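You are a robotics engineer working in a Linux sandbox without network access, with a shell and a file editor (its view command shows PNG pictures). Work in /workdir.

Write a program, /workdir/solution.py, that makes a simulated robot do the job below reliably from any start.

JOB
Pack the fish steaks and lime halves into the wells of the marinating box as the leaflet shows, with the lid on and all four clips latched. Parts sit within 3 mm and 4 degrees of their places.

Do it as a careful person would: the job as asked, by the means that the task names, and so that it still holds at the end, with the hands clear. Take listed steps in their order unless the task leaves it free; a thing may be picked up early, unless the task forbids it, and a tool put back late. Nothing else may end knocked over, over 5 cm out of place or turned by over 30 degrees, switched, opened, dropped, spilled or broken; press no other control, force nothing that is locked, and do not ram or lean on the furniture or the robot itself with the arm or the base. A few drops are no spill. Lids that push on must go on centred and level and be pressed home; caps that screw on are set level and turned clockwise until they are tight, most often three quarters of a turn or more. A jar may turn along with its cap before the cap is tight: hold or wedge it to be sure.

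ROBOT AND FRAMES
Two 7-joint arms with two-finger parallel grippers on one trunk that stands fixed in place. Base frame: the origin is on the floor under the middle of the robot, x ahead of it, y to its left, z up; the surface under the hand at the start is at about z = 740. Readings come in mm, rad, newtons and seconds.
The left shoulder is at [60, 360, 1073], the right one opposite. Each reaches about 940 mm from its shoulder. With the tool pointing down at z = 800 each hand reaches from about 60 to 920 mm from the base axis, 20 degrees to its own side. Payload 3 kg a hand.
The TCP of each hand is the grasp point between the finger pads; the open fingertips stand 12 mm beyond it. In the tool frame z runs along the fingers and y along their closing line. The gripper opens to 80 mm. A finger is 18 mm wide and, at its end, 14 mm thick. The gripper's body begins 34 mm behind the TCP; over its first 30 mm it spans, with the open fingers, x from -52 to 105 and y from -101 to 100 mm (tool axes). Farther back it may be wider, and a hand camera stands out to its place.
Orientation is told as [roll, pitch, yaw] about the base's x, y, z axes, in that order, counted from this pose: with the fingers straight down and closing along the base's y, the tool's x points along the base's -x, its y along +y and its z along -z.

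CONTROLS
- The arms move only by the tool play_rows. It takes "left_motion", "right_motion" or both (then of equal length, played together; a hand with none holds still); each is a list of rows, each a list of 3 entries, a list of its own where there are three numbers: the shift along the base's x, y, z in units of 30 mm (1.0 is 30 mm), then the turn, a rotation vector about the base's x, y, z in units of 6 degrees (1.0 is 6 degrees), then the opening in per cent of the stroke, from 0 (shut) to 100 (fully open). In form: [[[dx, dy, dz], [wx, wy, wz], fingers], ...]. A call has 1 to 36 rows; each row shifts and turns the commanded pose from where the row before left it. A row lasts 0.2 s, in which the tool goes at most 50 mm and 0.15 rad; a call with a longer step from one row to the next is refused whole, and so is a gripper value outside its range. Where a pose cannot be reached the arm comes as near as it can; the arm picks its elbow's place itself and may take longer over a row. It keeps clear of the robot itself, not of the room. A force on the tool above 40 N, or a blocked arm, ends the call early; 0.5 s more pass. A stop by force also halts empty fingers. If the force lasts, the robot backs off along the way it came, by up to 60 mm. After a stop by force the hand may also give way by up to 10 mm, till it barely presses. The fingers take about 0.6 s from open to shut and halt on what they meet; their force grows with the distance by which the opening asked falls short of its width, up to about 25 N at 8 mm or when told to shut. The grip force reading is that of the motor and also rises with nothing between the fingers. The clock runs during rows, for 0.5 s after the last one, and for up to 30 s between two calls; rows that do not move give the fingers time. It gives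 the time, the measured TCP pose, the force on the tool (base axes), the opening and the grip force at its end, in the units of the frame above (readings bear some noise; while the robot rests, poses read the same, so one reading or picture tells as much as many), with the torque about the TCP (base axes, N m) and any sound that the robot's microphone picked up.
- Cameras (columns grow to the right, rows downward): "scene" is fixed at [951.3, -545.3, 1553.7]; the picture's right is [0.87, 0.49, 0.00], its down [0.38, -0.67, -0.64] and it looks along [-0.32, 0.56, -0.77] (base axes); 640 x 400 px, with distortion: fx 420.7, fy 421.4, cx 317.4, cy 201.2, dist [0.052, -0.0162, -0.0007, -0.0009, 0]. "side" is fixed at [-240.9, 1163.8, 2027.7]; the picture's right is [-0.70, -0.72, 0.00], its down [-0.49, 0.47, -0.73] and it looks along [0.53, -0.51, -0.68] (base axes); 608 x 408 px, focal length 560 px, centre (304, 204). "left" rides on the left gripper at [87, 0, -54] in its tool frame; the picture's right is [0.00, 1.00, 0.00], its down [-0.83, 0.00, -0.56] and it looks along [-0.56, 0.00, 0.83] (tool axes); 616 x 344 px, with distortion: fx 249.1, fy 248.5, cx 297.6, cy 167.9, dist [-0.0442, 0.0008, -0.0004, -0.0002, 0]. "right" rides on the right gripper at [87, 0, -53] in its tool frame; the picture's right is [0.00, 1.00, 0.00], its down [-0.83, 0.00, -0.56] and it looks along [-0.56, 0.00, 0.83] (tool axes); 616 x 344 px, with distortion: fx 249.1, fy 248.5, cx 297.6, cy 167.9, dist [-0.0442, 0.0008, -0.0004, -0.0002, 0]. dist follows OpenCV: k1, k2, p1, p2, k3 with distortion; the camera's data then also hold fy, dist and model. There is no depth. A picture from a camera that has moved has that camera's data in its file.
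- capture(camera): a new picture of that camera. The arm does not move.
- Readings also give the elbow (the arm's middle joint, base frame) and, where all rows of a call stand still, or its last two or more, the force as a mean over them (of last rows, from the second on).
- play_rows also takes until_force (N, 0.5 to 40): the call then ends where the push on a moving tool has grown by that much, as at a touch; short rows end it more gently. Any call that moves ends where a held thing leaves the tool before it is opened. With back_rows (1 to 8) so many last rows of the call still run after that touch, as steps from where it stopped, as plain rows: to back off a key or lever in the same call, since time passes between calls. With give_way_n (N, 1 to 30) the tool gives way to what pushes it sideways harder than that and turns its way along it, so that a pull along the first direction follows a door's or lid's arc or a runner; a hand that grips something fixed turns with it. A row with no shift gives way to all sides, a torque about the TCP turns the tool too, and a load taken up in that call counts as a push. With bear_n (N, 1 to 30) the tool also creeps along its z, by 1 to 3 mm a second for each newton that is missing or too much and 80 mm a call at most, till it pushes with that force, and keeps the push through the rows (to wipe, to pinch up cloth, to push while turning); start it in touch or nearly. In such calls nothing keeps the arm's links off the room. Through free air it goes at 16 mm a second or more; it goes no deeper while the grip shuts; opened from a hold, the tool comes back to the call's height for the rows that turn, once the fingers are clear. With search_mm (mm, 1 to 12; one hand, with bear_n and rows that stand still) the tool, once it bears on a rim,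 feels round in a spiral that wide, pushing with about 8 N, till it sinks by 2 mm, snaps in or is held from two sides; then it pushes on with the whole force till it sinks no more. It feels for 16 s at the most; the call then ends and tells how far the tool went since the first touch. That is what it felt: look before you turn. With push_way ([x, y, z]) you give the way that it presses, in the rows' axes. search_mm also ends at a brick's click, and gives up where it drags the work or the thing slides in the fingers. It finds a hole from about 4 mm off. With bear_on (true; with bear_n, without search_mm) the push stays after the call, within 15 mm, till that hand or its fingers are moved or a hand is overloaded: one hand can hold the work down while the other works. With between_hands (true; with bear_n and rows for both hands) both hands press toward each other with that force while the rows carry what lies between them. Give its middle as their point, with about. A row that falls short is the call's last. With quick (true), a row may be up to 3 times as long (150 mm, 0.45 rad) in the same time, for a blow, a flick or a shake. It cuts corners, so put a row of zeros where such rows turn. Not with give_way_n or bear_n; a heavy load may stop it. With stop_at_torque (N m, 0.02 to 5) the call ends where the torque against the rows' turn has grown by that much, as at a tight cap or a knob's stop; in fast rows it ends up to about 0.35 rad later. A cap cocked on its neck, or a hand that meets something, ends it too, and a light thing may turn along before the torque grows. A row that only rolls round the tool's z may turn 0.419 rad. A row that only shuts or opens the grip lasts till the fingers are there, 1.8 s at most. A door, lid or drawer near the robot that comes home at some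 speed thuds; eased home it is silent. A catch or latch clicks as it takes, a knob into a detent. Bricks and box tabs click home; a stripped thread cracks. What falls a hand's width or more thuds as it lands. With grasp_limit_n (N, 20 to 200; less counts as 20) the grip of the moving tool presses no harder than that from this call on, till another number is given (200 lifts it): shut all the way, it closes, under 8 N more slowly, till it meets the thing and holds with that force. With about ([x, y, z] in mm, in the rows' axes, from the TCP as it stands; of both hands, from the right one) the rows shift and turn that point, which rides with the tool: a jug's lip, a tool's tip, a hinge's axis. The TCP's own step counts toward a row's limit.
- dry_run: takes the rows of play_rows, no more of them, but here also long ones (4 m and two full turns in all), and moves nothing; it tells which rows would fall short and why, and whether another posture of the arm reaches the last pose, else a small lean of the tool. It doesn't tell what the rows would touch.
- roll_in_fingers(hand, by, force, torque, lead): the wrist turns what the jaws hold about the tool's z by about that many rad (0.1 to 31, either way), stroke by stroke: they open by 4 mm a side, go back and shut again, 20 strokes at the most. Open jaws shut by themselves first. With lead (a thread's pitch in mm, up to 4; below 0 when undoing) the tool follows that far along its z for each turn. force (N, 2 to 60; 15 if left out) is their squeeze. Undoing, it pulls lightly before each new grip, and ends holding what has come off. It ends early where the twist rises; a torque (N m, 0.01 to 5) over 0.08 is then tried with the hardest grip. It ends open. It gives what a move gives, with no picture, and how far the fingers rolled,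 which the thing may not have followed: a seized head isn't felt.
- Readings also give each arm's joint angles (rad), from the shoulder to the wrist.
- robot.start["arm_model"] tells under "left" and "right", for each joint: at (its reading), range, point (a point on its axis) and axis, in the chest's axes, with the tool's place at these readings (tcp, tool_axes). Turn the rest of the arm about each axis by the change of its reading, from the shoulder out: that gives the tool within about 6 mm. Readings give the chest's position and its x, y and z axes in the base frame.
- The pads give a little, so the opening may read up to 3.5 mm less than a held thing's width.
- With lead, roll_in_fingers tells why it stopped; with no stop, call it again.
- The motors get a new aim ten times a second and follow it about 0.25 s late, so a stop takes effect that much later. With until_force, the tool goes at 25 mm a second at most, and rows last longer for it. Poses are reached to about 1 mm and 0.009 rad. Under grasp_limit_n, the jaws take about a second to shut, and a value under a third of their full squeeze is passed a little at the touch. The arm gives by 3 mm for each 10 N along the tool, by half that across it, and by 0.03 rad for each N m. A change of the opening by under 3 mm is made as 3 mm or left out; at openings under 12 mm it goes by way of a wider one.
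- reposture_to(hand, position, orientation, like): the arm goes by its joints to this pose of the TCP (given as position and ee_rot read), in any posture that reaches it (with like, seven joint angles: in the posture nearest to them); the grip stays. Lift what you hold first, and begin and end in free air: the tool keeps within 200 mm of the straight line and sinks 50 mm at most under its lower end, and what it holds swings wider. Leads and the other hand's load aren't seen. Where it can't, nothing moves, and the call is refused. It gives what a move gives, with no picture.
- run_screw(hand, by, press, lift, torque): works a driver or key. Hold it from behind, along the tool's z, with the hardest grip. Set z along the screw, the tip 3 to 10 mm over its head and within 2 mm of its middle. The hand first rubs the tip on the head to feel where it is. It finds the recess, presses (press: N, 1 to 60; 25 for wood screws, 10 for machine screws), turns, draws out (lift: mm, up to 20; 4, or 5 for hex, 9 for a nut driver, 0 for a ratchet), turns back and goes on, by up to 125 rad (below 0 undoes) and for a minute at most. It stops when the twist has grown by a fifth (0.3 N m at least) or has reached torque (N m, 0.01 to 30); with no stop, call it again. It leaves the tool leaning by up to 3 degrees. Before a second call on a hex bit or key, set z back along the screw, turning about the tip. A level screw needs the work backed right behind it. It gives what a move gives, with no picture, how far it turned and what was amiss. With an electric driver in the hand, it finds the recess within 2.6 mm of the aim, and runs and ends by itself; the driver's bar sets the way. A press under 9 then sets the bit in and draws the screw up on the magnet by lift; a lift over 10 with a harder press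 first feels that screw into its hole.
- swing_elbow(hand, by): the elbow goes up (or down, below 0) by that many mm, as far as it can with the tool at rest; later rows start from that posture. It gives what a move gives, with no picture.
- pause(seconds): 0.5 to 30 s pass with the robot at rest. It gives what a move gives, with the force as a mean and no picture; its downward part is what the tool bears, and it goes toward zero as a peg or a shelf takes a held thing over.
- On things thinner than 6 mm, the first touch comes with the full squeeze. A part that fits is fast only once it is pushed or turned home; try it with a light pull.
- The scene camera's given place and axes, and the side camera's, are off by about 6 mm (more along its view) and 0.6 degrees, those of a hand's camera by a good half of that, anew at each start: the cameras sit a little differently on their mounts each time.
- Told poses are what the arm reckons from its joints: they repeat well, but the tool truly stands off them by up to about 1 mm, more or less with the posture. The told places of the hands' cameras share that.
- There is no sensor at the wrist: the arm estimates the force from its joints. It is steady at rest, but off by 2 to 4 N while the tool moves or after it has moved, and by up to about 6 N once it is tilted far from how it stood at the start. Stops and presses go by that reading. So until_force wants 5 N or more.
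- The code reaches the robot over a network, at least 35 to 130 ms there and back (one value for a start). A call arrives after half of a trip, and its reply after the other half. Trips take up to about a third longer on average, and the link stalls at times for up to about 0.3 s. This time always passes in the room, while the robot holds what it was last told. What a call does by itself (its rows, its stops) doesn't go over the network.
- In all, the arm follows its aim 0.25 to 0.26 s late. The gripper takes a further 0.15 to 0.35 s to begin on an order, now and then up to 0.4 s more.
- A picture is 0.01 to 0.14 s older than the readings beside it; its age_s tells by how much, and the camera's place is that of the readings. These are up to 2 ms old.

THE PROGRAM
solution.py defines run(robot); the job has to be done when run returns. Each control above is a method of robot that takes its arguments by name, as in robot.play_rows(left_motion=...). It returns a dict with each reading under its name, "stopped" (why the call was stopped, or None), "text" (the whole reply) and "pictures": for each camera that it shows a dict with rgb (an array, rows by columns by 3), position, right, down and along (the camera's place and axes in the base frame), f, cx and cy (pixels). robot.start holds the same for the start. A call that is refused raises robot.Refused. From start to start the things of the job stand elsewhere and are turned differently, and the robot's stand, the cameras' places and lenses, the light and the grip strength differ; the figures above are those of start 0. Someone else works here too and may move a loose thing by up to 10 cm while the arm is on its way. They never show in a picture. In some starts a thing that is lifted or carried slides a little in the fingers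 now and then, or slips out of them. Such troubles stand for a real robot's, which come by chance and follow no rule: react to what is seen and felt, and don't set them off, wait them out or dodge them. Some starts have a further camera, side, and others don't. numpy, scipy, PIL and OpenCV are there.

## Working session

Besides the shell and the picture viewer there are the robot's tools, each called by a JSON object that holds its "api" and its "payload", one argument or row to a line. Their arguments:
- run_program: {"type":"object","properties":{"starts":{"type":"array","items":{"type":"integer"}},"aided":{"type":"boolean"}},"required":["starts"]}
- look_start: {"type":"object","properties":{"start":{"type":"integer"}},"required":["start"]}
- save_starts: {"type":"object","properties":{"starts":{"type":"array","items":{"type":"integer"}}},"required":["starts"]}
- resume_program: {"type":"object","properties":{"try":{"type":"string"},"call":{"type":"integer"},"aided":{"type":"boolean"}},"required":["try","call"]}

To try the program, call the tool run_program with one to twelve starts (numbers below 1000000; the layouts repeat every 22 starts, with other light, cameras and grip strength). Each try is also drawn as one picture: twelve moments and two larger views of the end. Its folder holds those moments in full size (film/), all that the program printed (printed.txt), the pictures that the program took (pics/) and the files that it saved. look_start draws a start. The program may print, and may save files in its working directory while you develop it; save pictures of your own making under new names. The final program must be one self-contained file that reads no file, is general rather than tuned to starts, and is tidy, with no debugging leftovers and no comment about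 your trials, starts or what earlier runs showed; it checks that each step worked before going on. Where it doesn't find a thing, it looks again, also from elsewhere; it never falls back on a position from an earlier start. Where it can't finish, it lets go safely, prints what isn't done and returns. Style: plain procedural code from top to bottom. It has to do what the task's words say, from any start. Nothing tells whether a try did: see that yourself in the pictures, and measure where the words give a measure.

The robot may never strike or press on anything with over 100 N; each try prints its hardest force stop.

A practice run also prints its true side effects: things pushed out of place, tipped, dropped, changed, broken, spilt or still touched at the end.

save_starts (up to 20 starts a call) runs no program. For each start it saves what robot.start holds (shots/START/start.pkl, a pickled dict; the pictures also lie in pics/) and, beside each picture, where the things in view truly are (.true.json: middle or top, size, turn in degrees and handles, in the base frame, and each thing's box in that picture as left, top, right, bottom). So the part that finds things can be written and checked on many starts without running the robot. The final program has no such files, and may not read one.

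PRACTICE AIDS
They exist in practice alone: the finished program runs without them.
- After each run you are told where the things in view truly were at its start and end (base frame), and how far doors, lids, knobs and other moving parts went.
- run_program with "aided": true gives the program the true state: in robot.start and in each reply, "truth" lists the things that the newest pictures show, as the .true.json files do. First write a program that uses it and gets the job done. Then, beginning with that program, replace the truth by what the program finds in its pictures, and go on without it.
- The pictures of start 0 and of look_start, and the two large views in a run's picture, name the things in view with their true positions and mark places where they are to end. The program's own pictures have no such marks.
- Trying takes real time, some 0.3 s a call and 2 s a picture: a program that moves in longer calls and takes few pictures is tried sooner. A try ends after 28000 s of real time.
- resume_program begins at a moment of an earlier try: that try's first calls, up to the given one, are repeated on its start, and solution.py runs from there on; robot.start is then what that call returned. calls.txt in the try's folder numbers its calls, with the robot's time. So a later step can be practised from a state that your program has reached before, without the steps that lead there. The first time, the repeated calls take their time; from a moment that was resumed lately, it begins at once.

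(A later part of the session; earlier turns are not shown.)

{"api": "run_program", "payload": {
  "starts": [66,67,68,69,70,71]
}}

```text
start 66: the program ran to its end; ended at 1190 s after 623 calls; force stops 0; side effects: none; picture: runs/045_start66/film.png
truly, at the start (base frame, mm): steel marinating box middle [741.0, 189.0, 773.0], turned -118.0 degrees; white upper deck middle [608.0, 525.0, 755.0], turned -104.0 degrees; clear box lid middle [931.0, 546.0, 756.0], turned 180.0 degrees; turmeric rubbed fish steak middle [551.0, -108.0, 751.0], turned -30.0 degrees; turmeric rubbed fish steak middle [604.0, -221.0, 751.0], turned -84.0 degrees; turmeric rubbed fish steak middle [663.0, -97.0, 751.0], turned -82.0 degrees; turmeric rubbed fish steak middle [690.0, -285.0, 750.0], turned -174.0 degrees; turmeric rubbed fish steak middle [742.0, -83.0, 751.0], turned -71.0 degrees; turmeric rubbed fish steak middle [681.0, -203.0, 751.0], turned -71.0 degrees; turmeric rubbed fish steak middle [839.0, -38.0, 751.0], turned 168.0 degrees; turmeric rubbed fish steak middle [872.0, -201.0, 751.0], turned 161.0 degrees; lime half middle [521.0, 128.0, 754.0], turned -92.0 degrees; lime half middle [519.0, 60.0, 754.0], turned -92.0 degrees; front box clip middle [633.0, 245.0, 781.0], turned to 70.0 degrees (shut 0.0, open 70.0); small steel dish middle [520.0, 94.0, 744.0], turned -92.0 degrees; right box clip middle [669.0, 50.0, 781.0], turned to 70.0 degrees (shut 0.0, open 70.0)
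truly, at the end (base frame, mm): steel marinating box middle [740.0, 189.0, 773.0], turned -118.0 degrees; white upper deck middle [739.0, 191.0, 787.0], turned -118.0 degrees; clear box lid middle [739.0, 190.0, 816.0], turned -118.0 degrees; turmeric rubbed fish steak middle [737.0, 276.0, 755.0], turned 62.0 degrees; turmeric rubbed fish steak middle [666.0, 144.0, 755.0], turned -118.0 degrees; turmeric rubbed fish steak middle [811.0, 235.0, 755.0], turned 62.0 degrees; turmeric rubbed fish steak middle [811.0, 234.0, 785.0], turned 61.0 degrees; turmeric rubbed fish steak middle [742.0, 106.0, 755.0], turned 62.0 degrees; turmeric rubbed fish steak middle [736.0, 276.0, 785.0], turned 62.0 degrees; turmeric rubbed fish steak middle [666.0, 147.0, 785.0], turned 62.0 degrees; turmeric rubbed fish steak middle [742.0, 107.0, 785.0], turned 62.0 degrees; lime half middle [690.0, 218.0, 786.0], turned 105.0 degrees; lime half middle [788.0, 165.0, 786.0], turned -30.0 degrees
truly, parts that move: front box clip turns from 0 (shut) to 70 (open) degrees: 70 at the start, 0 to 70 on the way, 0 at the end; right box clip turns from 0 (shut) to 70 (open) degrees: 70 at the start, 0 to 70 on the way, 0 at the end; left box clip turns from 0 (shut) to 70 (open) degrees: 70 at the start, 0 to 70 on the way, 0 at the end; back box clip turns from 0 (shut) to 70 (open) degrees: 70 at the start, -0 to 70 on the way, -0 at the end
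Done: the lower steaks
Done: the deck
Done: the lime halves
Done: the upper steaks
Done: the lid
Done: the clips
Done: the hands

start 67: the program ran to its end; ended at 972 s after 535 calls; force stops 0; side effects: none; picture: runs/045_start67/film.png
truly, at the start (base frame, mm): steel marinating box middle [742.0, 275.0, 773.0], turned 47.0 degrees; white upper deck middle [585.0, 622.0, 755.0], turned -93.0 degrees; clear box lid middle [832.0, 701.0, 756.0], turned -113.0 degrees; turmeric rubbed fish steak middle [517.0, 17.0, 751.0], turned 1.0 degrees; turmeric rubbed fish steak middle [499.0, -89.0, 751.0], turned -127.0 degrees; turmeric rubbed fish steak middle [622.0, 45.0, 751.0], turned -90.0 degrees; turmeric rubbed fish steak middle [629.0, -85.0, 751.0], turned -96.0 degrees; turmeric rubbed fish steak middle [704.0, 30.0, 751.0], turned -79.0 degrees; turmeric rubbed fish steak middle [709.0, -82.0, 751.0], turned -92.0 degrees; turmeric rubbed fish steak middle [832.0, 40.0, 751.0], turned -10.0 degrees; turmeric rubbed fish steak middle [818.0, -96.0, 751.0], turned 111.0 degrees; lime half middle [523.0, 250.0, 754.0], turned -97.0 degrees; lime half middle [514.0, 183.0, 754.0], turned -97.0 degrees; small steel dish middle [519.0, 217.0, 744.0], turned -97.0 degrees; left box clip middle [634.0, 162.0, 781.0], turned to 70.0 degrees (shut 0.0, open 70.0); back box clip middle [653.0, 359.0, 781.0], turned to 70.0 degrees (shut 0.0, open 70.0)
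truly, at the end (base frame, mm): steel marinating box middle [742.0, 277.0, 773.0], turned 46.0 degrees; white upper deck middle [742.0, 277.0, 787.0], turned -134.0 degrees; clear box lid middle [742.0, 278.0, 816.0], turned -134.0 degrees; turmeric rubbed fish steak middle [762.0, 360.0, 755.0], turned -133.0 degrees; turmeric rubbed fish steak middle [824.0, 301.0, 755.0], turned 45.0 degrees; turmeric rubbed fish steak middle [659.0, 254.0, 755.0], turned -134.0 degrees; turmeric rubbed fish steak middle [721.0, 196.0, 755.0], turned -134.0 degrees; turmeric rubbed fish steak middle [823.0, 301.0, 785.0], turned -135.0 degrees; turmeric rubbed fish steak middle [762.0, 360.0, 785.0], turned 46.0 degrees; turmeric rubbed fish steak middle [660.0, 256.0, 785.0], turned -135.0 degrees; turmeric rubbed fish steak middle [722.0, 196.0, 785.0], turned 46.0 degrees; lime half middle [702.0, 317.0, 786.0], turned -97.0 degrees; lime half middle [780.0, 240.0, 786.0], turned -112.0 degrees; back box clip middle [671.0, 345.0, 798.0], turned to 0.0 degrees (shut 0.0, open 70.0)
truly, parts that move: left box clip turns from 0 (shut) to 70 (open) degrees: 70 at the start, 0 to 70 on the way, 0 at the end; back box clip turns from 0 (shut) to 70 (open) degrees: 70 at the start, 0 to 70 on the way, 0 at the end; right box clip turns from 0 (shut) to 70 (open) degrees: 70 at the start, 0 to 70 on the way, 0 at the end; front box clip turns from 0 (shut) to 70 (open) degrees: 70 at the start, 0.1 to 70 on the way, 0.1 at the end
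Done: the lower steaks
Done: the deck
Done: the lime halves
Done: the upper steaks
Done: the lid
Done: the clips
Done: the hands

start 68: the program ran to its end; ended at 1016 s after 554 calls; force stops 0; side effects: none; picture: runs/045_start68/film.png
truly, at the start (base frame, mm): steel marinating box middle [494.0, 289.0, 773.0], turned 27.0 degrees; white upper deck middle [351.0, 603.0, 755.0], turned -112.0 degrees; clear box lid middle [654.0, 608.0, 756.0], turned 1.0 degrees; turmeric rubbed fish steak middle [249.0, -4.0, 751.0], turned 93.0 degrees; turmeric rubbed fish steak middle [281.0, -181.0, 751.0], turned 89.0 degrees; turmeric rubbed fish steak middle [368.0, -99.0, 751.0], turned 107.0 degrees; turmeric rubbed fish steak middle [517.0, -248.0, 749.0], turned -73.0 degrees; turmeric rubbed fish steak middle [618.0, -56.0, 749.0], turned 52.0 degrees; turmeric rubbed fish steak middle [603.0, 88.0, 749.0], turned 23.0 degrees; turmeric rubbed fish steak middle [734.0, -103.0, 749.0], turned -71.0 degrees; turmeric rubbed fish steak middle [395.0, 91.0, 749.0], turned 166.0 degrees; lime half middle [259.0, 179.0, 754.0], turned -90.0 degrees; lime half middle [259.0, 111.0, 754.0], turned -90.0 degrees; right box clip middle [634.0, 360.0, 781.0], turned to 70.0 degrees (shut 0.0, open 70.0); back box clip middle [439.0, 398.0, 781.0], turned to 70.0 degrees (shut 0.0, open 70.0); front box clip middle [549.0, 180.0, 781.0], turned to 70.0 degrees (shut 0.0, open 70.0)
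truly, at the end (base frame, mm): steel marinating box middle [493.0, 289.0, 773.0], turned 27.0 degrees; white upper deck middle [493.0, 289.0, 787.0], turned -153.0 degrees; clear box lid middle [493.0, 289.0, 816.0], turned 27.0 degrees; turmeric rubbed fish steak middle [540.0, 361.0, 755.0], turned -154.0 degrees; turmeric rubbed fish steak middle [409.0, 294.0, 755.0], turned 26.0 degrees; turmeric rubbed fish steak middle [579.0, 283.0, 755.0], turned -154.0 degrees; turmeric rubbed fish steak middle [538.0, 359.0, 785.0], turned 27.0 degrees; turmeric rubbed fish steak middle [447.0, 218.0, 755.0], turned 27.0 degrees; turmeric rubbed fish steak middle [446.0, 219.0, 785.0], turned -153.0 degrees; turmeric rubbed fish steak middle [577.0, 283.0, 785.0], turned 27.0 degrees; turmeric rubbed fish steak middle [409.0, 294.0, 785.0], turned 27.0 degrees; lime half middle [468.0, 338.0, 786.0], turned -48.0 degrees; lime half middle [518.0, 240.0, 786.0], turned -78.0 degrees; back box clip middle [449.0, 377.0, 798.0], turned to 0.0 degrees (shut 0.0, open 70.0); right box clip middle [613.0, 349.0, 798.0], turned to 0.0 degrees (shut 0.0, open 70.0)
truly, parts that move: right box clip turns from 0 (shut) to 70 (open) degrees: 70 at the start, 0 to 70 on the way, 0 at the end; back box clip turns from 0 (shut) to 70 (open) degrees: 70 at the start, 0 to 70 on the way, 0 at the end; front box clip turns from 0 (shut) to 70 (open) degrees: 70 at the start, 0.1 to 70 on the way, 0.1 at the end; left box clip turns from 0 (shut) to 70 (open) degrees: 70 at the start, 0 to 70 on the way, 0 at the end
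Done: the lower steaks
Done: the deck
Done: the lime halves
Done: the upper steaks
Done: the lid
Done: the clips
Done: the hands

start 69: the program ran to its end; ended at 1033 s after 561 calls; force stops 0; side effects: none; picture: runs/045_start69/film.png
truly, at the start (base frame, mm): steel marinating box middle [681.0, 160.0, 773.0], turned 11.0 degrees; white upper deck middle [505.0, 472.0, 755.0], turned 90.0 degrees; clear box lid middle [755.0, 579.0, 756.0], turned 68.0 degrees; turmeric rubbed fish steak middle [462.0, -50.0, 751.0], turned -8.0 degrees; turmeric rubbed fish steak middle [483.0, -203.0, 751.0], turned 19.0 degrees; turmeric rubbed fish steak middle [673.0, -185.0, 751.0], turned 114.0 degrees; turmeric rubbed fish steak middle [715.0, -309.0, 749.0], turned -6.0 degrees; turmeric rubbed fish steak middle [675.0, -70.0, 751.0], turned -160.0 degrees; turmeric rubbed fish steak middle [813.0, -15.0, 749.0], turned -102.0 degrees; turmeric rubbed fish steak middle [867.0, -118.0, 749.0], turned -169.0 degrees; turmeric rubbed fish steak middle [586.0, -196.0, 751.0], turned -101.0 degrees; lime half middle [461.0, 162.0, 754.0], turned -89.0 degrees; lime half middle [463.0, 94.0, 754.0], turned -89.0 degrees; left box clip middle [527.0, 129.0, 781.0], turned to 70.0 degrees (shut 0.0, open 70.0); back box clip middle [658.0, 279.0, 781.0], turned to 70.0 degrees (shut 0.0, open 70.0); small steel dish middle [462.0, 128.0, 744.0], turned -89.0 degrees
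truly, at the end (base frame, mm): steel marinating box middle [680.0, 160.0, 773.0], turned 12.0 degrees; white upper deck middle [679.0, 160.0, 787.0], turned 12.0 degrees; clear box lid middle [679.0, 160.0, 816.0], turned 12.0 degrees; turmeric rubbed fish steak middle [744.0, 218.0, 755.0], turned 11.0 degrees; turmeric rubbed fish steak middle [760.0, 134.0, 755.0], turned -168.0 degrees; turmeric rubbed fish steak middle [742.0, 217.0, 785.0], turned -169.0 degrees; turmeric rubbed fish steak middle [760.0, 133.0, 785.0], turned -167.0 degrees; turmeric rubbed fish steak middle [599.0, 187.0, 755.0], turned -168.0 degrees; turmeric rubbed fish steak middle [599.0, 186.0, 785.0], turned -168.0 degrees; turmeric rubbed fish steak middle [616.0, 103.0, 785.0], turned -168.0 degrees; turmeric rubbed fish steak middle [615.0, 104.0, 755.0], turned -168.0 degrees; lime half middle [667.0, 215.0, 786.0], turned -136.0 degrees; lime half middle [690.0, 108.0, 786.0], turned -47.0 degrees
truly, parts that move: left box clip turns from 0 (shut) to 70 (open) degrees: 70 at the start, 0 to 70 on the way, 0 at the end; back box clip turns from 0 (shut) to 70 (open) degrees: 70 at the start, 0.1 to 70 on the way, 0.1 at the end; front box clip turns from 0 (shut) to 70 (open) degrees: 70 at the start, 0.1 to 70 on the way, 0.1 at the end; right box clip turns from 0 (shut) to 70 (open) degrees: 70 at the start, 0 to 70 on the way, 0 at the end
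Done: the lower steaks
Done: the deck
Done: the lime halves
Done: the upper steaks
Done: the lid
Done: the clips
Done: the hands

start 70: the program ran to its end; ended at 1320 s after 699 calls; force stops 0; side effects: none; picture: runs/045_start70/film.png
truly, at the start (base frame, mm): steel marinating box middle [733.0, 225.0, 773.0], turned -77.0 degrees; white upper deck middle [531.0, 570.0, 755.0], turned 94.0 degrees; clear box lid middle [753.0, 531.0, 756.0], turned -93.0 degrees; turmeric rubbed fish steak middle [547.0, -119.0, 751.0], turned 117.0 degrees; turmeric rubbed fish steak middle [446.0, -271.0, 751.0], turned 54.0 degrees; turmeric rubbed fish steak middle [814.0, 28.0, 749.0], turned -175.0 degrees; turmeric rubbed fish steak middle [643.0, -327.0, 750.0], turned 52.0 degrees; turmeric rubbed fish steak middle [628.0, -92.0, 751.0], turned -99.0 degrees; turmeric rubbed fish steak middle [841.0, -111.0, 749.0], turned 79.0 degrees; turmeric rubbed fish steak middle [719.0, -133.0, 751.0], turned -81.0 degrees; turmeric rubbed fish steak middle [753.0, -232.0, 751.0], turned 161.0 degrees; lime half middle [474.0, 73.0, 754.0], turned -83.0 degrees; lime half middle [482.0, 5.0, 754.0], turned -83.0 degrees; front box clip middle [614.0, 198.0, 781.0], turned to 70.0 degrees (shut 0.0, open 70.0); steel fish board middle [599.0, -189.0, 741.0], turned -90.0 degrees; left box clip middle [698.0, 378.0, 781.0], turned to 70.0 degrees (shut 0.0, open 70.0)
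truly, at the end (base frame, mm): steel marinating box middle [731.0, 225.0, 773.0], turned -76.0 degrees; white upper deck middle [731.0, 224.0, 787.0], turned 104.0 degrees; clear box lid middle [730.0, 225.0, 816.0], turned -76.0 degrees; turmeric rubbed fish steak middle [673.0, 286.0, 755.0], turned 103.0 degrees; turmeric rubbed fish steak middle [755.0, 305.0, 755.0], turned 103.0 degrees; turmeric rubbed fish steak middle [790.0, 164.0, 785.0], turned -76.0 degrees; turmeric rubbed fish steak middle [789.0, 163.0, 755.0], turned 104.0 degrees; turmeric rubbed fish steak middle [754.0, 305.0, 785.0], turned 104.0 degrees; turmeric rubbed fish steak middle [707.0, 144.0, 785.0], turned 103.0 degrees; turmeric rubbed fish steak middle [707.0, 143.0, 755.0], turned -76.0 degrees; turmeric rubbed fish steak middle [672.0, 285.0, 785.0], turned 104.0 degrees; lime half middle [678.0, 211.0, 786.0], turned 170.0 degrees; lime half middle [784.0, 237.0, 786.0], turned 36.0 degrees; left box clip middle [699.0, 355.0, 798.0], turned to 0.0 degrees (shut 0.0, open 70.0)
truly, parts that move: front box clip turns from 0 (shut) to 70 (open) degrees: 70 at the start, 0 to 70 on the way, 0 at the end; left box clip turns from 0 (shut) to 70 (open) degrees: 70 at the start, 0 to 70 on the way, 0 at the end; right box clip turns from 0 (shut) to 70 (open) degrees: 70 at the start, 0 to 70 on the way, 0 at the end; back box clip turns from 0 (shut) to 70 (open) degrees: 70 at the start, 0.1 to 70 on the way, 0.1 at the end
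Trouble with the lower steaks: the left hand was stopped on its way: stopped in row 6 (left hand): the held thing left the tool; the commanded pose is now the measured one
Trouble with the lower steaks: the left hand was stopped on its way: stopped in row 7 (left hand): the held thing left the tool; the commanded pose is now the measured one
Trouble with the lower steaks: the left hand was stopped on its way: stopped in row 6 (left hand): the held thing left the tool; the commanded pose is now the measured one
Done: the lower steaks
Done: the deck
Done: the lime halves
Done: the upper steaks
Done: the lid
Done: the clips
Done: the hands

start 71: the program ran to its end; ended at 1122 s after 583 calls; force stops 0; side effects: none; picture: runs/045_start71/film.png
truly, at the start (base frame, mm): steel marinating box middle [681.0, 176.0, 773.0], turned 71.0 degrees; white upper deck middle [534.0, 620.0, 755.0], turned -95.0 degrees; clear box lid middle [853.0, 520.0, 756.0], turned -75.0 degrees; turmeric rubbed fish steak middle [457.0, -51.0, 751.0], turned 14.0 degrees; turmeric rubbed fish steak middle [487.0, -208.0, 751.0], turned 67.0 degrees; turmeric rubbed fish steak middle [569.0, -85.0, 751.0], turned -95.0 degrees; turmeric rubbed fish steak middle [868.0, -173.0, 749.0], turned 170.0 degrees; turmeric rubbed fish steak middle [650.0, -68.0, 751.0], turned -81.0 degrees; turmeric rubbed fish steak middle [599.0, -253.0, 751.0], turned 84.0 degrees; turmeric rubbed fish steak middle [730.0, -70.0, 751.0], turned -81.0 degrees; turmeric rubbed fish steak middle [686.0, -187.0, 751.0], turned -92.0 degrees; lime half middle [473.0, 171.0, 754.0], turned -94.0 degrees; lime half middle [469.0, 103.0, 754.0], turned -94.0 degrees; back box clip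 middle [566.0, 216.0, 781.0], turned to 70.0 degrees (shut 0.0, open 70.0); steel fish board middle [610.0, -125.0, 741.0], turned -90.0 degrees; small steel dish middle [471.0, 137.0, 744.0], turned -94.0 degrees
truly, at the end (base frame, mm): steel marinating box middle [682.0, 176.0, 773.0], turned 71.0 degrees; white upper deck middle [682.0, 177.0, 787.0], turned -109.0 degrees; clear box lid middle [682.0, 177.0, 816.0], turned -108.0 degrees; turmeric rubbed fish steak middle [664.0, 260.0, 755.0], turned -109.0 degrees; turmeric rubbed fish steak middle [618.0, 120.0, 755.0], turned 71.0 degrees; turmeric rubbed fish steak middle [745.0, 232.0, 755.0], turned 71.0 degrees; turmeric rubbed fish steak middle [698.0, 94.0, 785.0], turned 73.0 degrees; turmeric rubbed fish steak middle [698.0, 93.0, 755.0], turned -108.0 degrees; turmeric rubbed fish steak middle [745.0, 233.0, 785.0], turned -109.0 degrees; turmeric rubbed fish steak middle [665.0, 260.0, 785.0], turned 72.0 degrees; turmeric rubbed fish steak middle [617.0, 121.0, 785.0], turned -109.0 degrees; lime half middle [629.0, 194.0, 786.0], turned 98.0 degrees; lime half middle [733.0, 160.0, 786.0], turned 8.0 degrees
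truly, parts that move: back box clip turns from 0 (shut) to 70 (open) degrees: 70 at the start, 0 to 70 on the way, 0 at the end; left box clip turns from 0 (shut) to 70 (open) degrees: 70 at the start, 0 to 70 on the way, 0 at the end; front box clip turns from 0 (shut) to 70 (open) degrees: 70 at the start, 0.1 to 70 on the way, 0.1 at the end; right box clip turns from 0 (shut) to 70 (open) degrees: 70 at the start, 0 to 70 on the way, 0 at the end
Done: the lower steaks
Done: the deck
Done: the lime halves
Done: the upper steaks
Done: the lid
Done: the clips
Done: the hands
```

```bash
cd /workdir && ls runs/045_start66 && python3 lf.py 045; cat acc.py | head -50; cat sm.py | head -40
```

```text
calls.txt
film
film.png
pics
printed.txt
solution.py
045_start66 frame 9 located 4 matched 2 of 5 shift px [38.5 56.7]
045_start67 frame 11 located 132 matched 284 of 338 shift px [0. 0.]
045_start68 frame 11 located 48 matched 161 of 248 shift px [0.  0.1]
045_start69 frame 11 located 145 matched 275 of 327 shift px [0.  0.1]
045_start70 frame 11 located 94 matched 59 of 323 shift px [0.  0.1]
045_start71 frame 11 located 93 matched 238 of 289 shift px [0.  0.1]
import re,glob,sys,numpy as np
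np.set_printoptions(precision=2,suppress=True,linewidth=170)
G={}; first={}
for d in sorted(glob.glob('runs/*')):
    if int(d[5:8])<int(sys.argv[1]): continue
    try: T=open(d+'/log.txt').read()
    except: continue
    last={}
    for m in re.finditer(r'RESULT (\w+)\((\S+)\) est \[(.*?)\] true \[(.*?)\] (\S+) tilt \S+ True',T):
        k=(m[1],)+tuple(map(int,m[2].split(','))); e=np.array(m[3].split(),float); t=np.array(m[4].split(),float)
        if m[1]=='lime': e[:2]=-e[1],e[0]
        if k not in last: first.setdefault(k,[]).append([*e[:2],e[3]])
        last[k]=[*e[:2],e[3],*t[:2],float(m[5])]
    for k,v in last.items():
        if np.hypot(*v[:2])<4: G.setdefault(k,[]).append(v)
for k,v in sorted(G.items(),key=lambda kv:(kv[0][0],kv[0][3])):
    v=np.array(v); d=v[:,3:]-v[:,:3]; r=np.hypot(v[:,3],v[:,4])
    print(k,len(v),'first est',np.median(first[k],0)[:2],'true-est',d.mean(0)[:2],'sd',d.std(0)[:3 if k[0]!='lime' else 2],'true sd',v[:,3:5].std(0),'top',np.sort(r)[-3:])
"""summary of runs: sm.py 014"""
import sys,glob,re,numpy as np
for f in sorted(sum([glob.glob(f'/workdir/runs/{a}*/log.txt') for a in sys.argv[1:]],[])):
    R={}; tr=[]; cl=[]
    for l in open(f):
        m=re.match(r'\[(\d+)\] RESULT (.*) est \[(.*?)\](?: true \[(.*?)\] (\S+))?',l)
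        if m:
            t=np.array((m[4] or '9 9 9').split(),float); R.setdefault(m[2],[]).append((np.linalg.norm(t),0 if 'lime' in m[2] else abs(float(m[5] or 99))))
        if 'CLIP' in l: cl.append(str(int(float(l.split()[3]))))
    print(f.split('/')[-2],' | '.join('>'.join(f'{d:.1f}/{a:.0f}' for k,(d,a) in enumerate(v) if k==0 or abs(d-v[k-1][0])>0.6 or a!=v[k-1][1]) for v in R.values()),'clips',','.join(cl))
```

View /workdir/runs/045_start66/film.png

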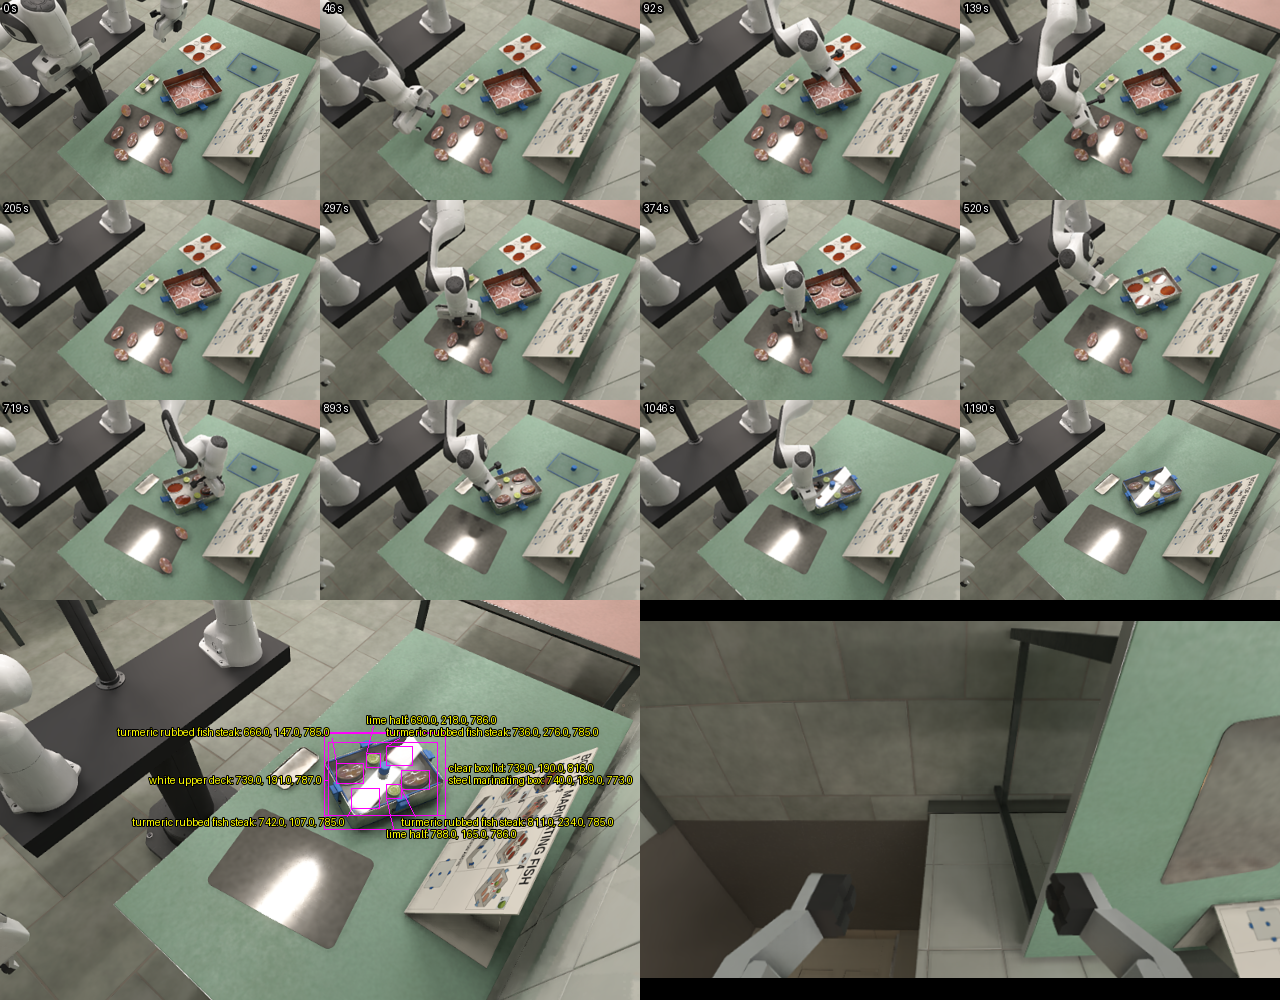

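```bash
cd /workdir && wc -l src/* && sed -n 1,330p src/e_job.py
```

```text
  153 src/a_geometry.py
  384 src/b_vision.py
  228 src/c_motion.py
  173 src/d_seeing.py
  609 src/e_job.py
 1547 total
# ---------------------------------------------------------------- picking up and putting down

GRIPS = {  # the TCP's height over the underside, the width, and the room left beside it on the way down
    "steak": (19.5, 47.6, 12), "lime": (19.5, 35.6, 12), "deck": (22.0, 18.0, 16), "lid": (26.0, 28.0, 16)}
PLAIN = [(0, 0, 0, 0)]  # skew, pitch and roll of the hand on a thing, and how much higher it stays
SKEWS = (0, 12, -12, 24, -24, 36, -36, 75, -75, 90)  # at those in between, a steak squirts out
PITCHED = list(itertools.product(SKEWS, range(-20, 46, 5), [0], [0]))
SHALLOW = [(skew, pitch, *rest) for skew in SKEWS for pitch in range(-20, 41, 10)
           for rest in ((5, 2.5), (-5, 2.5), (0, 3), (0, 5))]
STEEP = [(skew, 48, 0, -2) for skew in range(-90, 90, 15)]
WAYS_TO_GRASP = [(hand, slants) for slants in (PLAIN, PITCHED, SHALLOW) for hand in ("left", "right")]


def width_across(thing, pose):
    """A thing's width along the closing line of a hand at pose."""
    width = GRIPS[thing["kind"]][1]
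    return np.hypot(*unit(pose[3] - thing["pose"][3]) * (width, 74 if thing["kind"] == "steak" else width))


def opening_for(thing, pose):
    return min(width_across(thing, pose) + GRIPS[thing["kind"]][2], 80)


def plan_grasp(hand, thing, slants, margin=3.0, but=()):
    """A pose at which the hand can grasp a thing, or None."""
    options = []
    for (skew, pitch, roll, higher), turn in itertools.product(slants, (0, 180)):
        round_and_plain = thing["kind"] != "steak" and slants is PLAIN
        for side in skew + turn + np.arange(0, 180, 15 if round_and_plain else 180):
            tilt = lean(side, pitch) + lean(side + 90, roll)
            grasp = compose(thing["pose"], make_pose(0, 0, GRIPS[thing["kind"]][0] + higher, side, tilt))
            opening = opening_for(thing, grasp)
            options.append((opening + abs(pitch) / 3 + abs(roll) + 3 * higher,
                            [raised(grasp, by) for by in (0, 15, 30)], opening))
    chosen = choose(hand, options, [thing, *but], margin)
    return chosen and chosen[0]


def squeeze():
    """Shut the fingers: firmly on the deck and the lid, and on food just enough for a steady hold."""
    hand, asked = STATE["held"]["hand"], STATE["held"]["width"] - 3.4
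    if STATE["held"]["kind"] in PLATES:
        return fingers(hand, 0)
    for _ in range(7):
        fingers(hand, asked)
        spare = reading(hand, "opening") - asked
        if spare > 1.3 and reading(hand, "finger_force") < 17 and not STATE["reply"]["stopped"]:
            return
        fingers(hand, min(asked + 9, 80))
        asked += np.clip(1.5 * (spare - 2), -2.5, 1.5)


def confirm(hand, thing):
    """Look down on a loose thing and fit its pose. Gives the view, or None if the thing is not there."""
    view = look_down_on(hand, thing["pose"], 260 if thing["kind"] in PLATES else 195)
    if any(t is thing for t in find(thing["kind"], [view], thing["pose"], 130)) and refine(thing, [view]):
        return view
    thing["lost"] = True
    return None


def line_up(hand, thing, slants):
    """Measure a thing from above and from close by. Gives the pose to grasp it, or None if it has moved."""
    above = confirm(hand, thing)
    grasp = above and plan_grasp(hand, thing, slants, margin=2)
    if grasp is None:
        return None
    if thing["kind"] == "lime":
        thing["pose"][3] = grasp[3]
    travel(hand, raised(grasp, 26), opening_for(thing, grasp))
    close, seen = look(hand), dict(thing)
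    if not refine(seen, [close], LEVEL) or abs(seen["pose"] - thing["pose"]).max() > 6:
        thing["lost"] = True
        return None
    hold = compose(inverse(thing["pose"]), grasp)
    refine(thing, [above, close], LEVEL)
    if thing["kind"] in FACES:
        thing["face"] = marks_of(above, thing["kind"], thing["pose"])
    return compose(thing["pose"], hold)


def pick(hand, thing, grasp):
    """Grasp a thing and lift it, level, to where it clears everything."""
    kind = thing["kind"]
    over = raised(compose(grasp, make_pose(0, 0, 12)), 12)
    travel(hand, over, opening_for(thing, grasp))
    trim(hand, over)
    play(hand, [grasp], 4, until_force=7)
    if hand_pose(hand)[2] > grasp[2] + 4:
        thing["lost"] = True
        raise Trouble(f"the fingers met something on the way to the {kind}")
    forget([thing])
    STATE["held"] = held = dict(thing, hand=hand, width=width_across(thing, grasp) - 1, origin=thing["pose"])
    squeeze()
    held["grip"] = compose(inverse(hand_pose(hand)), thing["pose"])
    check_hold()
    if kind in FACES:
        held["marks"] = marks_of(look(hand), kind, thing["pose"])
    level = compose(make_pose(*thing["pose"][:4]), inverse(held["grip"]))
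    move(hand, [raised(grasp, 8), raised(level, max(cruise_height() - level[2], 12))], 15)
    check_hold()


def still_held():
    held = STATE["held"]
    return reading(held["hand"], "finger_force") > 2 and reading(held["hand"], "opening") > held["width"] - 7


def check_hold():
    if not still_held():
        raise Trouble(f"the {STATE['held']['kind']} slipped out of the fingers")


def gap_around(thing, points):
    return cdist(points[:, :2], top_points(thing)[:, :2]).min()


def better_places(thing, ways, turns):
    """The thing at free places on the table where it can be grasped in one of these ways, the nearest first."""
    grid = np.mgrid[200:960:20.0, -340:800:20.0].reshape(2, -1).T
    on_table = [place for place in grid if cv2.pointPolygonTest(STATE["table"], place, True) > 40]
    points = obstacles([thing])
    for place in sorted(on_table, key=lambda place: apart(place, thing["pose"])):
        for (hand, slants), turn in itertools.product(ways, turns):
            there = dict(thing, pose=make_pose(*place, thing["pose"][2], thing["pose"][3] + turn))
            if (in_reach(hand, make_pose(*place, TABLE + 20, YAW_MIDDLE[hand]), 15)
                    and not in_box(there["pose"]) and gap_around(there, points) > 20
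                    and plan_grasp(hand, there, slants, 12 if slants is PLAIN else 3.5, [thing]) is not None):
                yield there


def put_aside(slants=PLAIN):
    """Put the held thing down on the table where the left hand can grasp it, or else where it lay."""
    held = STATE["held"]
    hand, kind, hold = held["hand"], held["kind"], inverse(held["grip"])
    opening = min(held["width"] + GRIPS[kind][2], 80)
    below = compose(STATE["aim"][hand], held["grip"])
    lying = {"kind": kind, "pose": make_pose(*below[:2], TABLE, below[3]), "packed": False}
    places = (there for there in better_places(lying, [("left", slants)], (0, 30, -30, 60, -60, 90, -90))
              if choose(hand, [(0, [compose(there["pose"], hold)], opening)]))
    thing = next(places, dict(lying, pose=held["origin"]))
    goal = turned_into_range(hand, compose(thing["pose"], hold))
    travel(hand, raised(goal, 27))
    trim(hand, raised(goal, 27))
    check_hold()
    play(hand, [goal], 4, until_force=7)
    THINGS.append(thing)
    release(hand, opening)


def release(hand, opening):
    fingers(hand, opening)
    STATE["held"] = None
    rise(hand)


def slide(hand, path, opening, pace):
    """Rest the fingertips on a thing's top at the start of a path, and take it along that path."""
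    travel(hand, raised(path[0], 60), opening)
    trim(hand, raised(path[0], 12))
    if play(hand, [raised(path[0], -9)], 0.8, until_force=5):
        raise Trouble("the fingertips felt nothing to slide")
    depth = hand_pose(hand)[2] - path[0][2] - 2.8
    play(hand, [raised(pose, depth) for pose in steps_along(path, pace, 3)], pace, rest=2, until_force=16)
    rise(hand, 10)


def drag_path(hand, thing, touch, shift):
    """Poses at which the shut fingertips take a point of a thing along by shift, or None."""
    shifts = np.linspace(0, make_pose(*shift, 0), 8)
    options = [(slant, shifts + raised(make_pose(*touch, turn, lean(toward, slant)), 13 + slant / 10), 0)
               for toward in (bearing(STATE["shoulder"][hand] - touch), bearing(shift))
               for slant in range(0, 46, 5) for turn in range(0, 360, 20)]
    return choose(hand, options, [thing], 2)


def way_is_free(thing, goal):
    points = obstacles([thing])
    gaps = [gap_around(dict(thing, pose=step), points) for step in steps_along([thing["pose"], goal], 15, 90)]
    return min(gaps) >= min(gaps[0], 10)


def slide_free(thing, seats):
    """Slide a thing that no hand can grasp to a place where one can or, inside the box, to one of these seats."""
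    if not (thing.get("askew") or confirm(nearer_hand(thing["pose"]), thing)):
        return
    pose = thing["pose"]
    if in_box(pose):
        hand, goals = "left", sorted(map(place_of, seats), key=lambda goal: apart(goal, pose))
    else:
        hand = min(PARKED, key=lambda hand: apart(STATE["shoulder"][hand], pose))
        goals = (there["pose"] for there in better_places(thing, WAYS_TO_GRASP[2:4], [0])
                 if way_is_free(thing, there["pose"]))
    way = unit(bearing(STATE["shoulder"][hand] - pose[:3]) - pose[3])
    near_edge = (*way / max(abs(way) / (108, 74)), 9)
    touch = to_world(pose, near_edge if thing["kind"] in PLATES else (0, 0, FACES[thing["kind"]][2]))
    for goal in goals:
        path = drag_path(hand, thing, touch, (goal - pose)[:2])
        if path:
            thing.update(pose=(pose + goal) / 2, lost=True)
            return slide(hand, path, 0, 5)
    thing["lost"] = True
    raise Trouble(f"the {thing['kind']} lies out of reach")


def topple(steak):
    """Draw the top of a steak that stands on edge away from the box's wall, so that it falls flat."""
    pose, points, rim = steak["pose"], top_points(steak), top_points(the("box"))
    middle, normal = to_world(pose, (0, 0, 9)), frame(pose)[:3, 2]
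    shifts = [40 * unit(bearing(normal) + turn) for turn in (0, 180)]
    shift = max(shifts, key=lambda shift: min(apart(middle[:2] + shift / 4, point) for point in rim
                                              if point[2] > TABLE + RIM - 1))
    path = drag_path("left", steak, points[points[:, 2].argmax()] - 8 * normal, shift)
    if path is None:
        raise Trouble("a steak stands on edge out of reach")
    steak["lost"] = True
    slide("left", path, 0, 4)


def turn_over(lime):
    """Tip a lime half that lies on its cut face past its rim, so that it rolls onto its back."""
    grasp = plan_grasp("left", lime, STEEP)
    if grasp is None:
        raise Trouble("the lime half cannot be turned over")
    pick("left", lime, grasp)
    STATE["held"]["grip"] = inverse(make_pose(0, 0, 39, 0, lean(0, -35)))
    put_aside()


def loose(kind):
    """The loose things of a kind in the order in which to take them, after looking for any that are lost."""
    for thing in [t for t in things_of(kind) if t.get("lost")]:
        if len(things_of(kind)) > COUNT[kind]:
            forget([thing])
        else:
            search(thing)
    if not things_of(kind, packed=False):
        survey()
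    things = sorted(things_of(kind, packed=False), key=lambda t: apart(t["pose"], STATE["shoulder"]["left"]))
    if not things:
        raise Trouble(f"no loose {kind} is to be seen")
    return [t for t in things if t.get("askew")] or things


# ---------------------------------------------------------------- packing

def place_of(seat):
    """The pose at which a seat's part belongs. Parts on the deck split the deck's play in the box."""
    holders = [the("box")["pose"]]
    if seat["kind"] in FACES:
        holders += [raised(deck["pose"], -DECK_SEAT) for deck in things_of("deck", packed=True)]
    return compose(np.mean(holders, 0), seat["pose"])


def part_at(seat, packed=None):
    """The part that is known to lie in a seat, or None."""
    within = {"steak": (26, 26, 11), "lime": (9, 9, 9)}.get(seat["kind"], (9, 9, 3.3))
    for thing in things_of(seat["kind"], packed):
        if not thing.get("lost") and (abs(thing["pose"] - place_of(seat))[:3] < within).all():
            return thing
    return None


def fetch(seats):
    """Get a part for one of these free seats into the left hand, by way of a better place where need be.

    Ends with an empty hand where a part has fallen into one of the seats by itself.
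    """
    kind = seats[0]["kind"]
    for _ in range(8):
        things = loose(kind)
        if any(part_at(seat) for seat in seats):
            return
        if kind == "steak" and slope_of(things[0]["pose"]) > 55:
            topple(things[0])
            continue
        ways = [(hand, thing, slants) for hand, slants in WAYS_TO_GRASP for thing in things]
        way = next((way for way in ways if plan_grasp(*way) is not None), None)
        if way is None:
            slide_free(things[0], seats)
            continue
        hand, thing, slants = way
        direct = hand == "left" and (slants is PLAIN or kind == "lid") and not thing.get("askew")
        if direct and kind in PLATES:
            measure_box()
        grasp = plan_grasp(*way) if thing.get("askew") else line_up(*way)
        if grasp is not None:
            pick(hand, thing, grasp)
            if direct:
                return
            put_aside(STEEP if thing.get("upturned") else PLAIN)
            if thing.get("upturned"):
                turn_over(THINGS[-1])
    raise Trouble(f"no {kind} could be picked up")


def setting_pose(seat, posture):
    """The hand's pose at which the held part stands in that posture in its seat."""
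    return turned_into_range("left", compose(compose(place_of(seat), posture), inverse(STATE["held"]["grip"])))


def plan_setting(seat):
    """How to set the held part in: with the hand leaning off the wall, and rather with the camera over the box."""
    tilt = lean(-90 * np.sign(seat["pose"][1]), seat["lean"])
    postures = [make_pose(0, 0, 26 * np.sin(np.radians(seat["lean"])), turn, tilt) for turn in (0, 180)]
    poses = [setting_pose(seat, posture) for posture in postures]
    options = [(0 if in_box(compose(pose, make_pose(-87, 0, 0))) else 8, [pose], 60) for pose in poses]
    chosen = choose("left", options, box_parts())
    if chosen is None:
        raise Trouble(f"the place of the {seat['kind']} is out of reach")
    return postures[0 if np.allclose(chosen[0], poses[0]) else 1]


def check_grip():
    """Measure how the held part sits in the fingers, and give the view."""
    check_hold()
    held, view = STATE["held"], look("left")
    held["pose"] = compose(view["hand_pose"], held["grip"])
    known = "marks" in held and match_marks(held, held["marks"], view, LEVEL)
    if not known and not refine(held, [view], FREE if held["kind"] in PLATES else LEVEL):
        raise Trouble(f"the {held['kind']} sits askew in the fingers")
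    held["grip"] = compose(inverse(view["hand_pose"]), held["pose"])
    return view


def hover_over(seat, height):
    """Bring the held part to that height over its seat, and give the hand's pose for setting it in."""
    posture = plan_setting(seat)
    goal = setting_pose(seat, posture)
    travel("left", raised(goal, cruise_height() - goal[2]))
```

```bash
cd /workdir && sed -n 330,610p src/e_job.py
```

```text
    travel("left", raised(goal, cruise_height() - goal[2]))
    view = check_grip()
    if seat["kind"] in FACES and not check_box(view):
        raise Trouble("the box is no longer where it was")
    goal = setting_pose(seat, posture)
    trim("left", raised(goal, cruise_height() - goal[2]))
    move("left", [raised(goal, height)], 5, until_force=8)
    check_grip()
    goal = setting_pose(seat, posture)
    trim("left", raised(goal, height))
    return goal


def leave_in(seat, room):
    THINGS.append({"kind": seat["kind"], "pose": place_of(seat), "packed": False, "face": STATE["held"].get("face")})
    release("left", reading("left", "opening") + room)


def set_in_food(seat):
    goal = hover_over(seat, 10)
    if play("left", [goal], 2, until_force=7):
        trim("left", goal)
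    leave_in(seat, 7.5)


def set_in_plate(seat):
    """Lower the deck or the lid into the box and press it home. If the rim tips it, aim toward its low side."""
    aimed, depth = dict(seat), RIM - seat["pose"][2]
    for _ in range(5):
        goal = hover_over(aimed, depth + 7)
        play("left", [raised(goal, depth - 6)], 2, rest=2)
        check_grip()
        tilt = STATE["held"]["pose"][4:]
        if slope_of(STATE["held"]["pose"]) < 1.2:
            play("left", [raised(goal, -2)], 3, until_force=8)
            check_hold()
            play("left", [raised(STATE["aim"]["left"], -seat["press"])], 1, rest=3)
            if hand_pose("left")[2] < goal[2] + 2.5:
                play("left", [raised(STATE["aim"]["left"], seat["press"])])
                return leave_in(seat, 14)
        rise("left", 8)
        aimed["pose"] = aimed["pose"] + make_pose(*1.5 * unit(bearing(tilt) - 90 - the("box")["pose"][3]), 0)
    raise Trouble(f"the {seat['kind']} does not go into the box")


def inspect(part, seat):
    """Measure a part from above. Tells whether it lies in its seat or close to it."""
    kind = part["kind"]
    view = look_down_on("left", place_of(seat), 230 if kind in PLATES else 195 - seat["pose"][2])
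    if kind in FACES and not check_box(view):
        raise Trouble("the box is no longer where it was")
    (score, pose), = spot(kind, [view], place_of(seat), 12 + apart(part["pose"], place_of(seat)))
    part["pose"] = same_way_round(pose, place_of(seat))
    if score < 0.4 or not refine(part, [view], FREE if kind in PLATES else LYING):
        return False
    if kind == "steak" and part.get("face") and not match_marks(part, part["face"], view, LYING):
        part["pose"][3] += 180
        match_marks(part, part["face"], view, LYING)
    return True


def nudge(part, place):
    """Slide a steak or a lime half to the middle of its well."""
    opening, turns = (36, (90, -90)) if part["kind"] == "steak" else (0, range(0, 360, 30))
    start = same_way_round(part["pose"], place) if opening else make_pose(*part["pose"][:3], place[3])
    options = []
    for turn, slant in itertools.product(turns, range(-30, 31, 5)):
        touch = compose(make_pose(0, 0, FACES[part["kind"]][2] + abs(slant) / 7, turn, lean(turn, slant)),
                        make_pose(0, 0, 13))
        options.append((abs(slant), [compose(pose, touch) for pose in (start, place)], opening))
    path = choose("left", options, [part, *box_parts()])
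    if path is None:
        raise Trouble(f"the {part['kind']} cannot be reached in its well")
    slide("left", path, opening, 0.6)


def settle(seat):
    """See that the part in a seat sits right, and nudge it till it does."""
    part = part_at(seat)
    for nudges in range(6):
        if not inspect(part, seat):
            break
        x, y, z, yaw, *tilt = compose(inverse(place_of(seat)), same_way_round(part["pose"], place_of(seat)))
        if part["kind"] in PLATES:
            right = np.hypot(x, y) < 4 and z < 3.5 and np.hypot(*tilt) < 1.5
        else:
            right = np.hypot(x, y) < 1.3 + nudges / 5 and (part["kind"] == "lime" or abs(yaw) < 2.2 + nudges / 4)
        if right:
            return part.update(packed=True, pose=compose(place_of(seat), make_pose(x, y, 0, yaw)))
        if part["kind"] in PLATES:
            break
        nudge(part, place_of(seat))
    part.update(packed=False, lost=True)
    raise Trouble(f"the {part['kind']} does not sit in its place")


def pack(seats):
    """Fill the seats of one layer, and see at the end that all its parts still sit right."""
    set_in = set_in_plate if seats[0]["kind"] in PLATES else set_in_food
    if set_in is set_in_food:
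        draw_near([seat["pose"][:3] for seat in seats], 795)
    while free := [seat for seat in seats if not part_at(seat, packed=True)]:
        fetch(free)
        if STATE["held"]:
            set_in(free[0])
        settle(next(seat for seat in free if part_at(seat)))
    for seat in seats:
        settle(seat)


# ---------------------------------------------------------------- the clips

CLIP_CORNERS = [(41, -9.5), (41, 2.5), (35, 13.2)]  # along and out from the hinge


def clip_angle(clip):
    """How far a clip stands open, by how far its blue reaches out from the box as seen from above."""
    box = the("box")["pose"]
    view = look_down_on("left", to_world(box, clip_point(clip, 0, RIM - HINGE_HEIGHT)), 150)
    outs = np.arange(0, 60, 0.5)
    lines = to_world(box, [[clip_point(clip, 0, 35, out, across) for out in outs] for across in (-7, 0, 7)])
    blue = colour_map([view], "blue", lines).mean(0) > 0.5
    if not blue.any():
        raise Trouble("the clip is not to be seen")
    angles = np.arange(CLIP_OPEN + 1)
    corners = np.array([[clip_point(clip, angle, *corner) for corner in CLIP_CORNERS] for angle in angles])
    eye = to_local(box, camera_of(view)[0])
    shadows = eye + (corners - eye) * (eye[2] - HINGE_HEIGHT - 35) / (eye[2] - corners[..., 2:])
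    reaches = (shadows[..., :2] @ unit(clip[0])).max(1) - clip[1]
    return CLIP_OPEN if outs[blue].max() > reaches[-1] - 3 else angles[np.argmax(reaches > outs[blue].max())]


def clip_path(clip, points, opening):
    """Hand poses through points in the box's frame, leaning as little as the arm's reach allows."""
    box = the("box")["pose"]
    points = to_world(box, points)
    toward = bearing(STATE["shoulder"]["left"] - points[0])
    options = [(slant, [make_pose(*point, box[3] + clip[0] + turn, lean(toward, slant)) for point in points], opening)
               for turn in (0, 180) for slant in range(0, 41, 4)]
    path = choose("left", options, [the("box")]) or choose("left", options, [the("box")], margin=-2)
    if path is None:
        raise Trouble("the clip is out of reach")
    return path


def pull_clip(clip, points, opening):
    """Pinch a clip by its sides and lead it through points in the box's frame."""
    path = clip_path(clip, np.add(points, (0, 0, 3)), 46)
    travel("left", raised(path[0], 35), 46)
    trim("left", raised(path[0], 25))
    move("left", path[:1], 5, until_force=8)
    fingers("left", opening)
    play("left", path[1:], 4, until_force=25)
    release("left", 46)


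def draw_near(points, reach):
    """Measure the box and, if one of these points in it is beyond reach, draw it nearer by an open clip."""
    def away(point):
        return apart(to_world(the("box")["pose"], point), STATE["shoulder"]["left"])

    measure_box()
    clip = min(CLIPS, key=lambda clip: away((*unit(clip[0]), 0)))
    excess, tip = max(map(away, points)) - reach, clip_point(clip, CLIP_OPEN, 34)
    if excess > 0 and STATE["clips"][clip] == CLIP_OPEN:
        pull_clip(clip, [tip, tip + (*min(1.4 * excess + 10, 44) * unit(clip[0]), 0)], 0)
        measure_box()


def push_clip(clip, angle):
    """Push a raised clip home with the shut fingers, rising as it does."""
    juts = np.dot(CLIP_CORNERS, unit(90 - angle)).max()
    before, home = clip_path(clip, [clip_point(clip, 0, 50 - out / 2, out) for out in (juts + 16, 24)], 0)
    travel("left", raised(before, 30), 0)
    trim("left", raised(before, 30))
    move("left", [before], 5, until_force=8)
    play("left", [home], 2, rest=2)
    play("left", [before], 8)
    rise("left")


def latch(clips):
    """Raise and push each clip till it is seen to be shut."""
    draw_near([clip_point(clip, CLIP_OPEN, 34) for clip in clips], 833)
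    for clip in clips:
        for attempts in itertools.count():
            measure_box()
            angle = STATE["clips"][clip] = clip_angle(clip)
            if angle < 7:
                break
            if attempts == 4:
                raise Trouble("a clip does not latch")
            if angle > 35:
                pull_clip(clip, [clip_point(clip, a, 36) for a in np.linspace(angle, 20, 8)], CLIP_WIDTH - 3)
            else:
                push_clip(clip, angle)


# ---------------------------------------------------------------- the job

def leaflet_steps():
    def seats(kind, places, height, yaw=0, lean=0, press=0):
        return [{"kind": kind, "pose": make_pose(*place, height, yaw), "lean": lean, "press": press}
                for place in places]

    return [("the lower steaks", pack, seats("steak", WELLS, BOX_FLOOR, lean=8)),
            ("the deck", pack, seats("deck", [(0, 0)], DECK_SEAT, press=1)),
            ("the lime halves", pack, seats("lime", LIME_WELLS, DECK_FLOOR, yaw=90)),
            ("the upper steaks", pack, seats("steak", WELLS, DECK_FLOOR, lean=5)),
            ("the lid", pack, seats("lid", [(0, 0)], LID_SEAT, press=6)),
            ("the clips", latch, CLIPS)]


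def begin(robot):
    start = robot.start
    chest, axes = np.array(start["chest position"]), np.array(start["chest axes"])
    THINGS.clear()
    STATE.update(robot=robot, reply=start, held=None, beyond=[], surveys=itertools.count(), gain={}, camera={},
                 mount={hand: np.zeros(6) for hand in PARKED}, opening=dict.fromkeys(PARKED, 80),
                 shoulder={hand: chest + start["arm_model"][hand]["point"][0] @ axes for hand in PARKED},
                 clips=dict.fromkeys(CLIPS, CLIP_OPEN))
    STATE["aim"] = {hand: hand_pose(hand) for hand in PARKED}


def get_bearings():
    """Find all things and calibrate both hand cameras."""
    for _ in range(4):
        survey()
        if all(len(things_of(kind)) == count for kind, count in COUNT.items()):
            break
    if not things_of("box") or not things_of("steak"):
        raise Trouble("the box or the steaks are not to be seen")
    THINGS.extend([dict(lime, kind="dish") for lime in things_of("lime")])
    STATE["table"] = cv2.convexHull(obstacles(things_of("leaflet"))[1:, :2].astype(np.float32))
    for hand, kind, heights in (("right", "steak", (180, 260, 180, 260)), ("left", "box", (330, 190) * 3)):
        nearest = sorted(things_of(kind), key=lambda t: apart(t["pose"], STATE["shoulder"][hand] + (480, 0, 0)))
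        if not any(calibrate(hand, thing, heights) for thing in (nearest * 3)[:3]):
            raise Trouble(f"the {hand} camera could not be calibrated")


def let_go():
    """Put down what a hand still holds, or note it as lost, and lift the open fingers clear."""
    held = STATE["held"]
    if held and still_held():
        rise(held["hand"], 10)
        put_aside()
    elif held:
        THINGS.append(dict(held, pose=make_pose(*hand_pose(held["hand"])[:2], TABLE), lost=True))
    STATE["held"] = None
    for hand in PARKED:
        if STATE["aim"][hand][2] < cruise_height() - 2:
            release(hand, min(reading(hand, "opening") + 7, 80))


def carry_out(name, work, items):
    """Do a step, and take it up again after each trouble."""
    for _ in range(4 + len(items)):
        try:
            let_go()
            work(items)
            return print(f"Done: {name}")
        except (Trouble, STATE["robot"].Refused) as trouble:
            print(f"Trouble with {name}: {trouble}")
    raise Trouble(f"too many troubles with {name}")


def run(robot):
    begin(robot)
    steps = leaflet_steps()
    try:
        get_bearings()
        while steps:
            carry_out(*steps[0])
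            del steps[0]
    except (Trouble, robot.Refused) as trouble:
        print(f"Giving up: {trouble}. Not done: " + ", ".join(step[0] for step in steps))
    try:
        carry_out("the hands", park, PARKED)
    except Trouble:
        print("Not done: bringing the hands clear")
```

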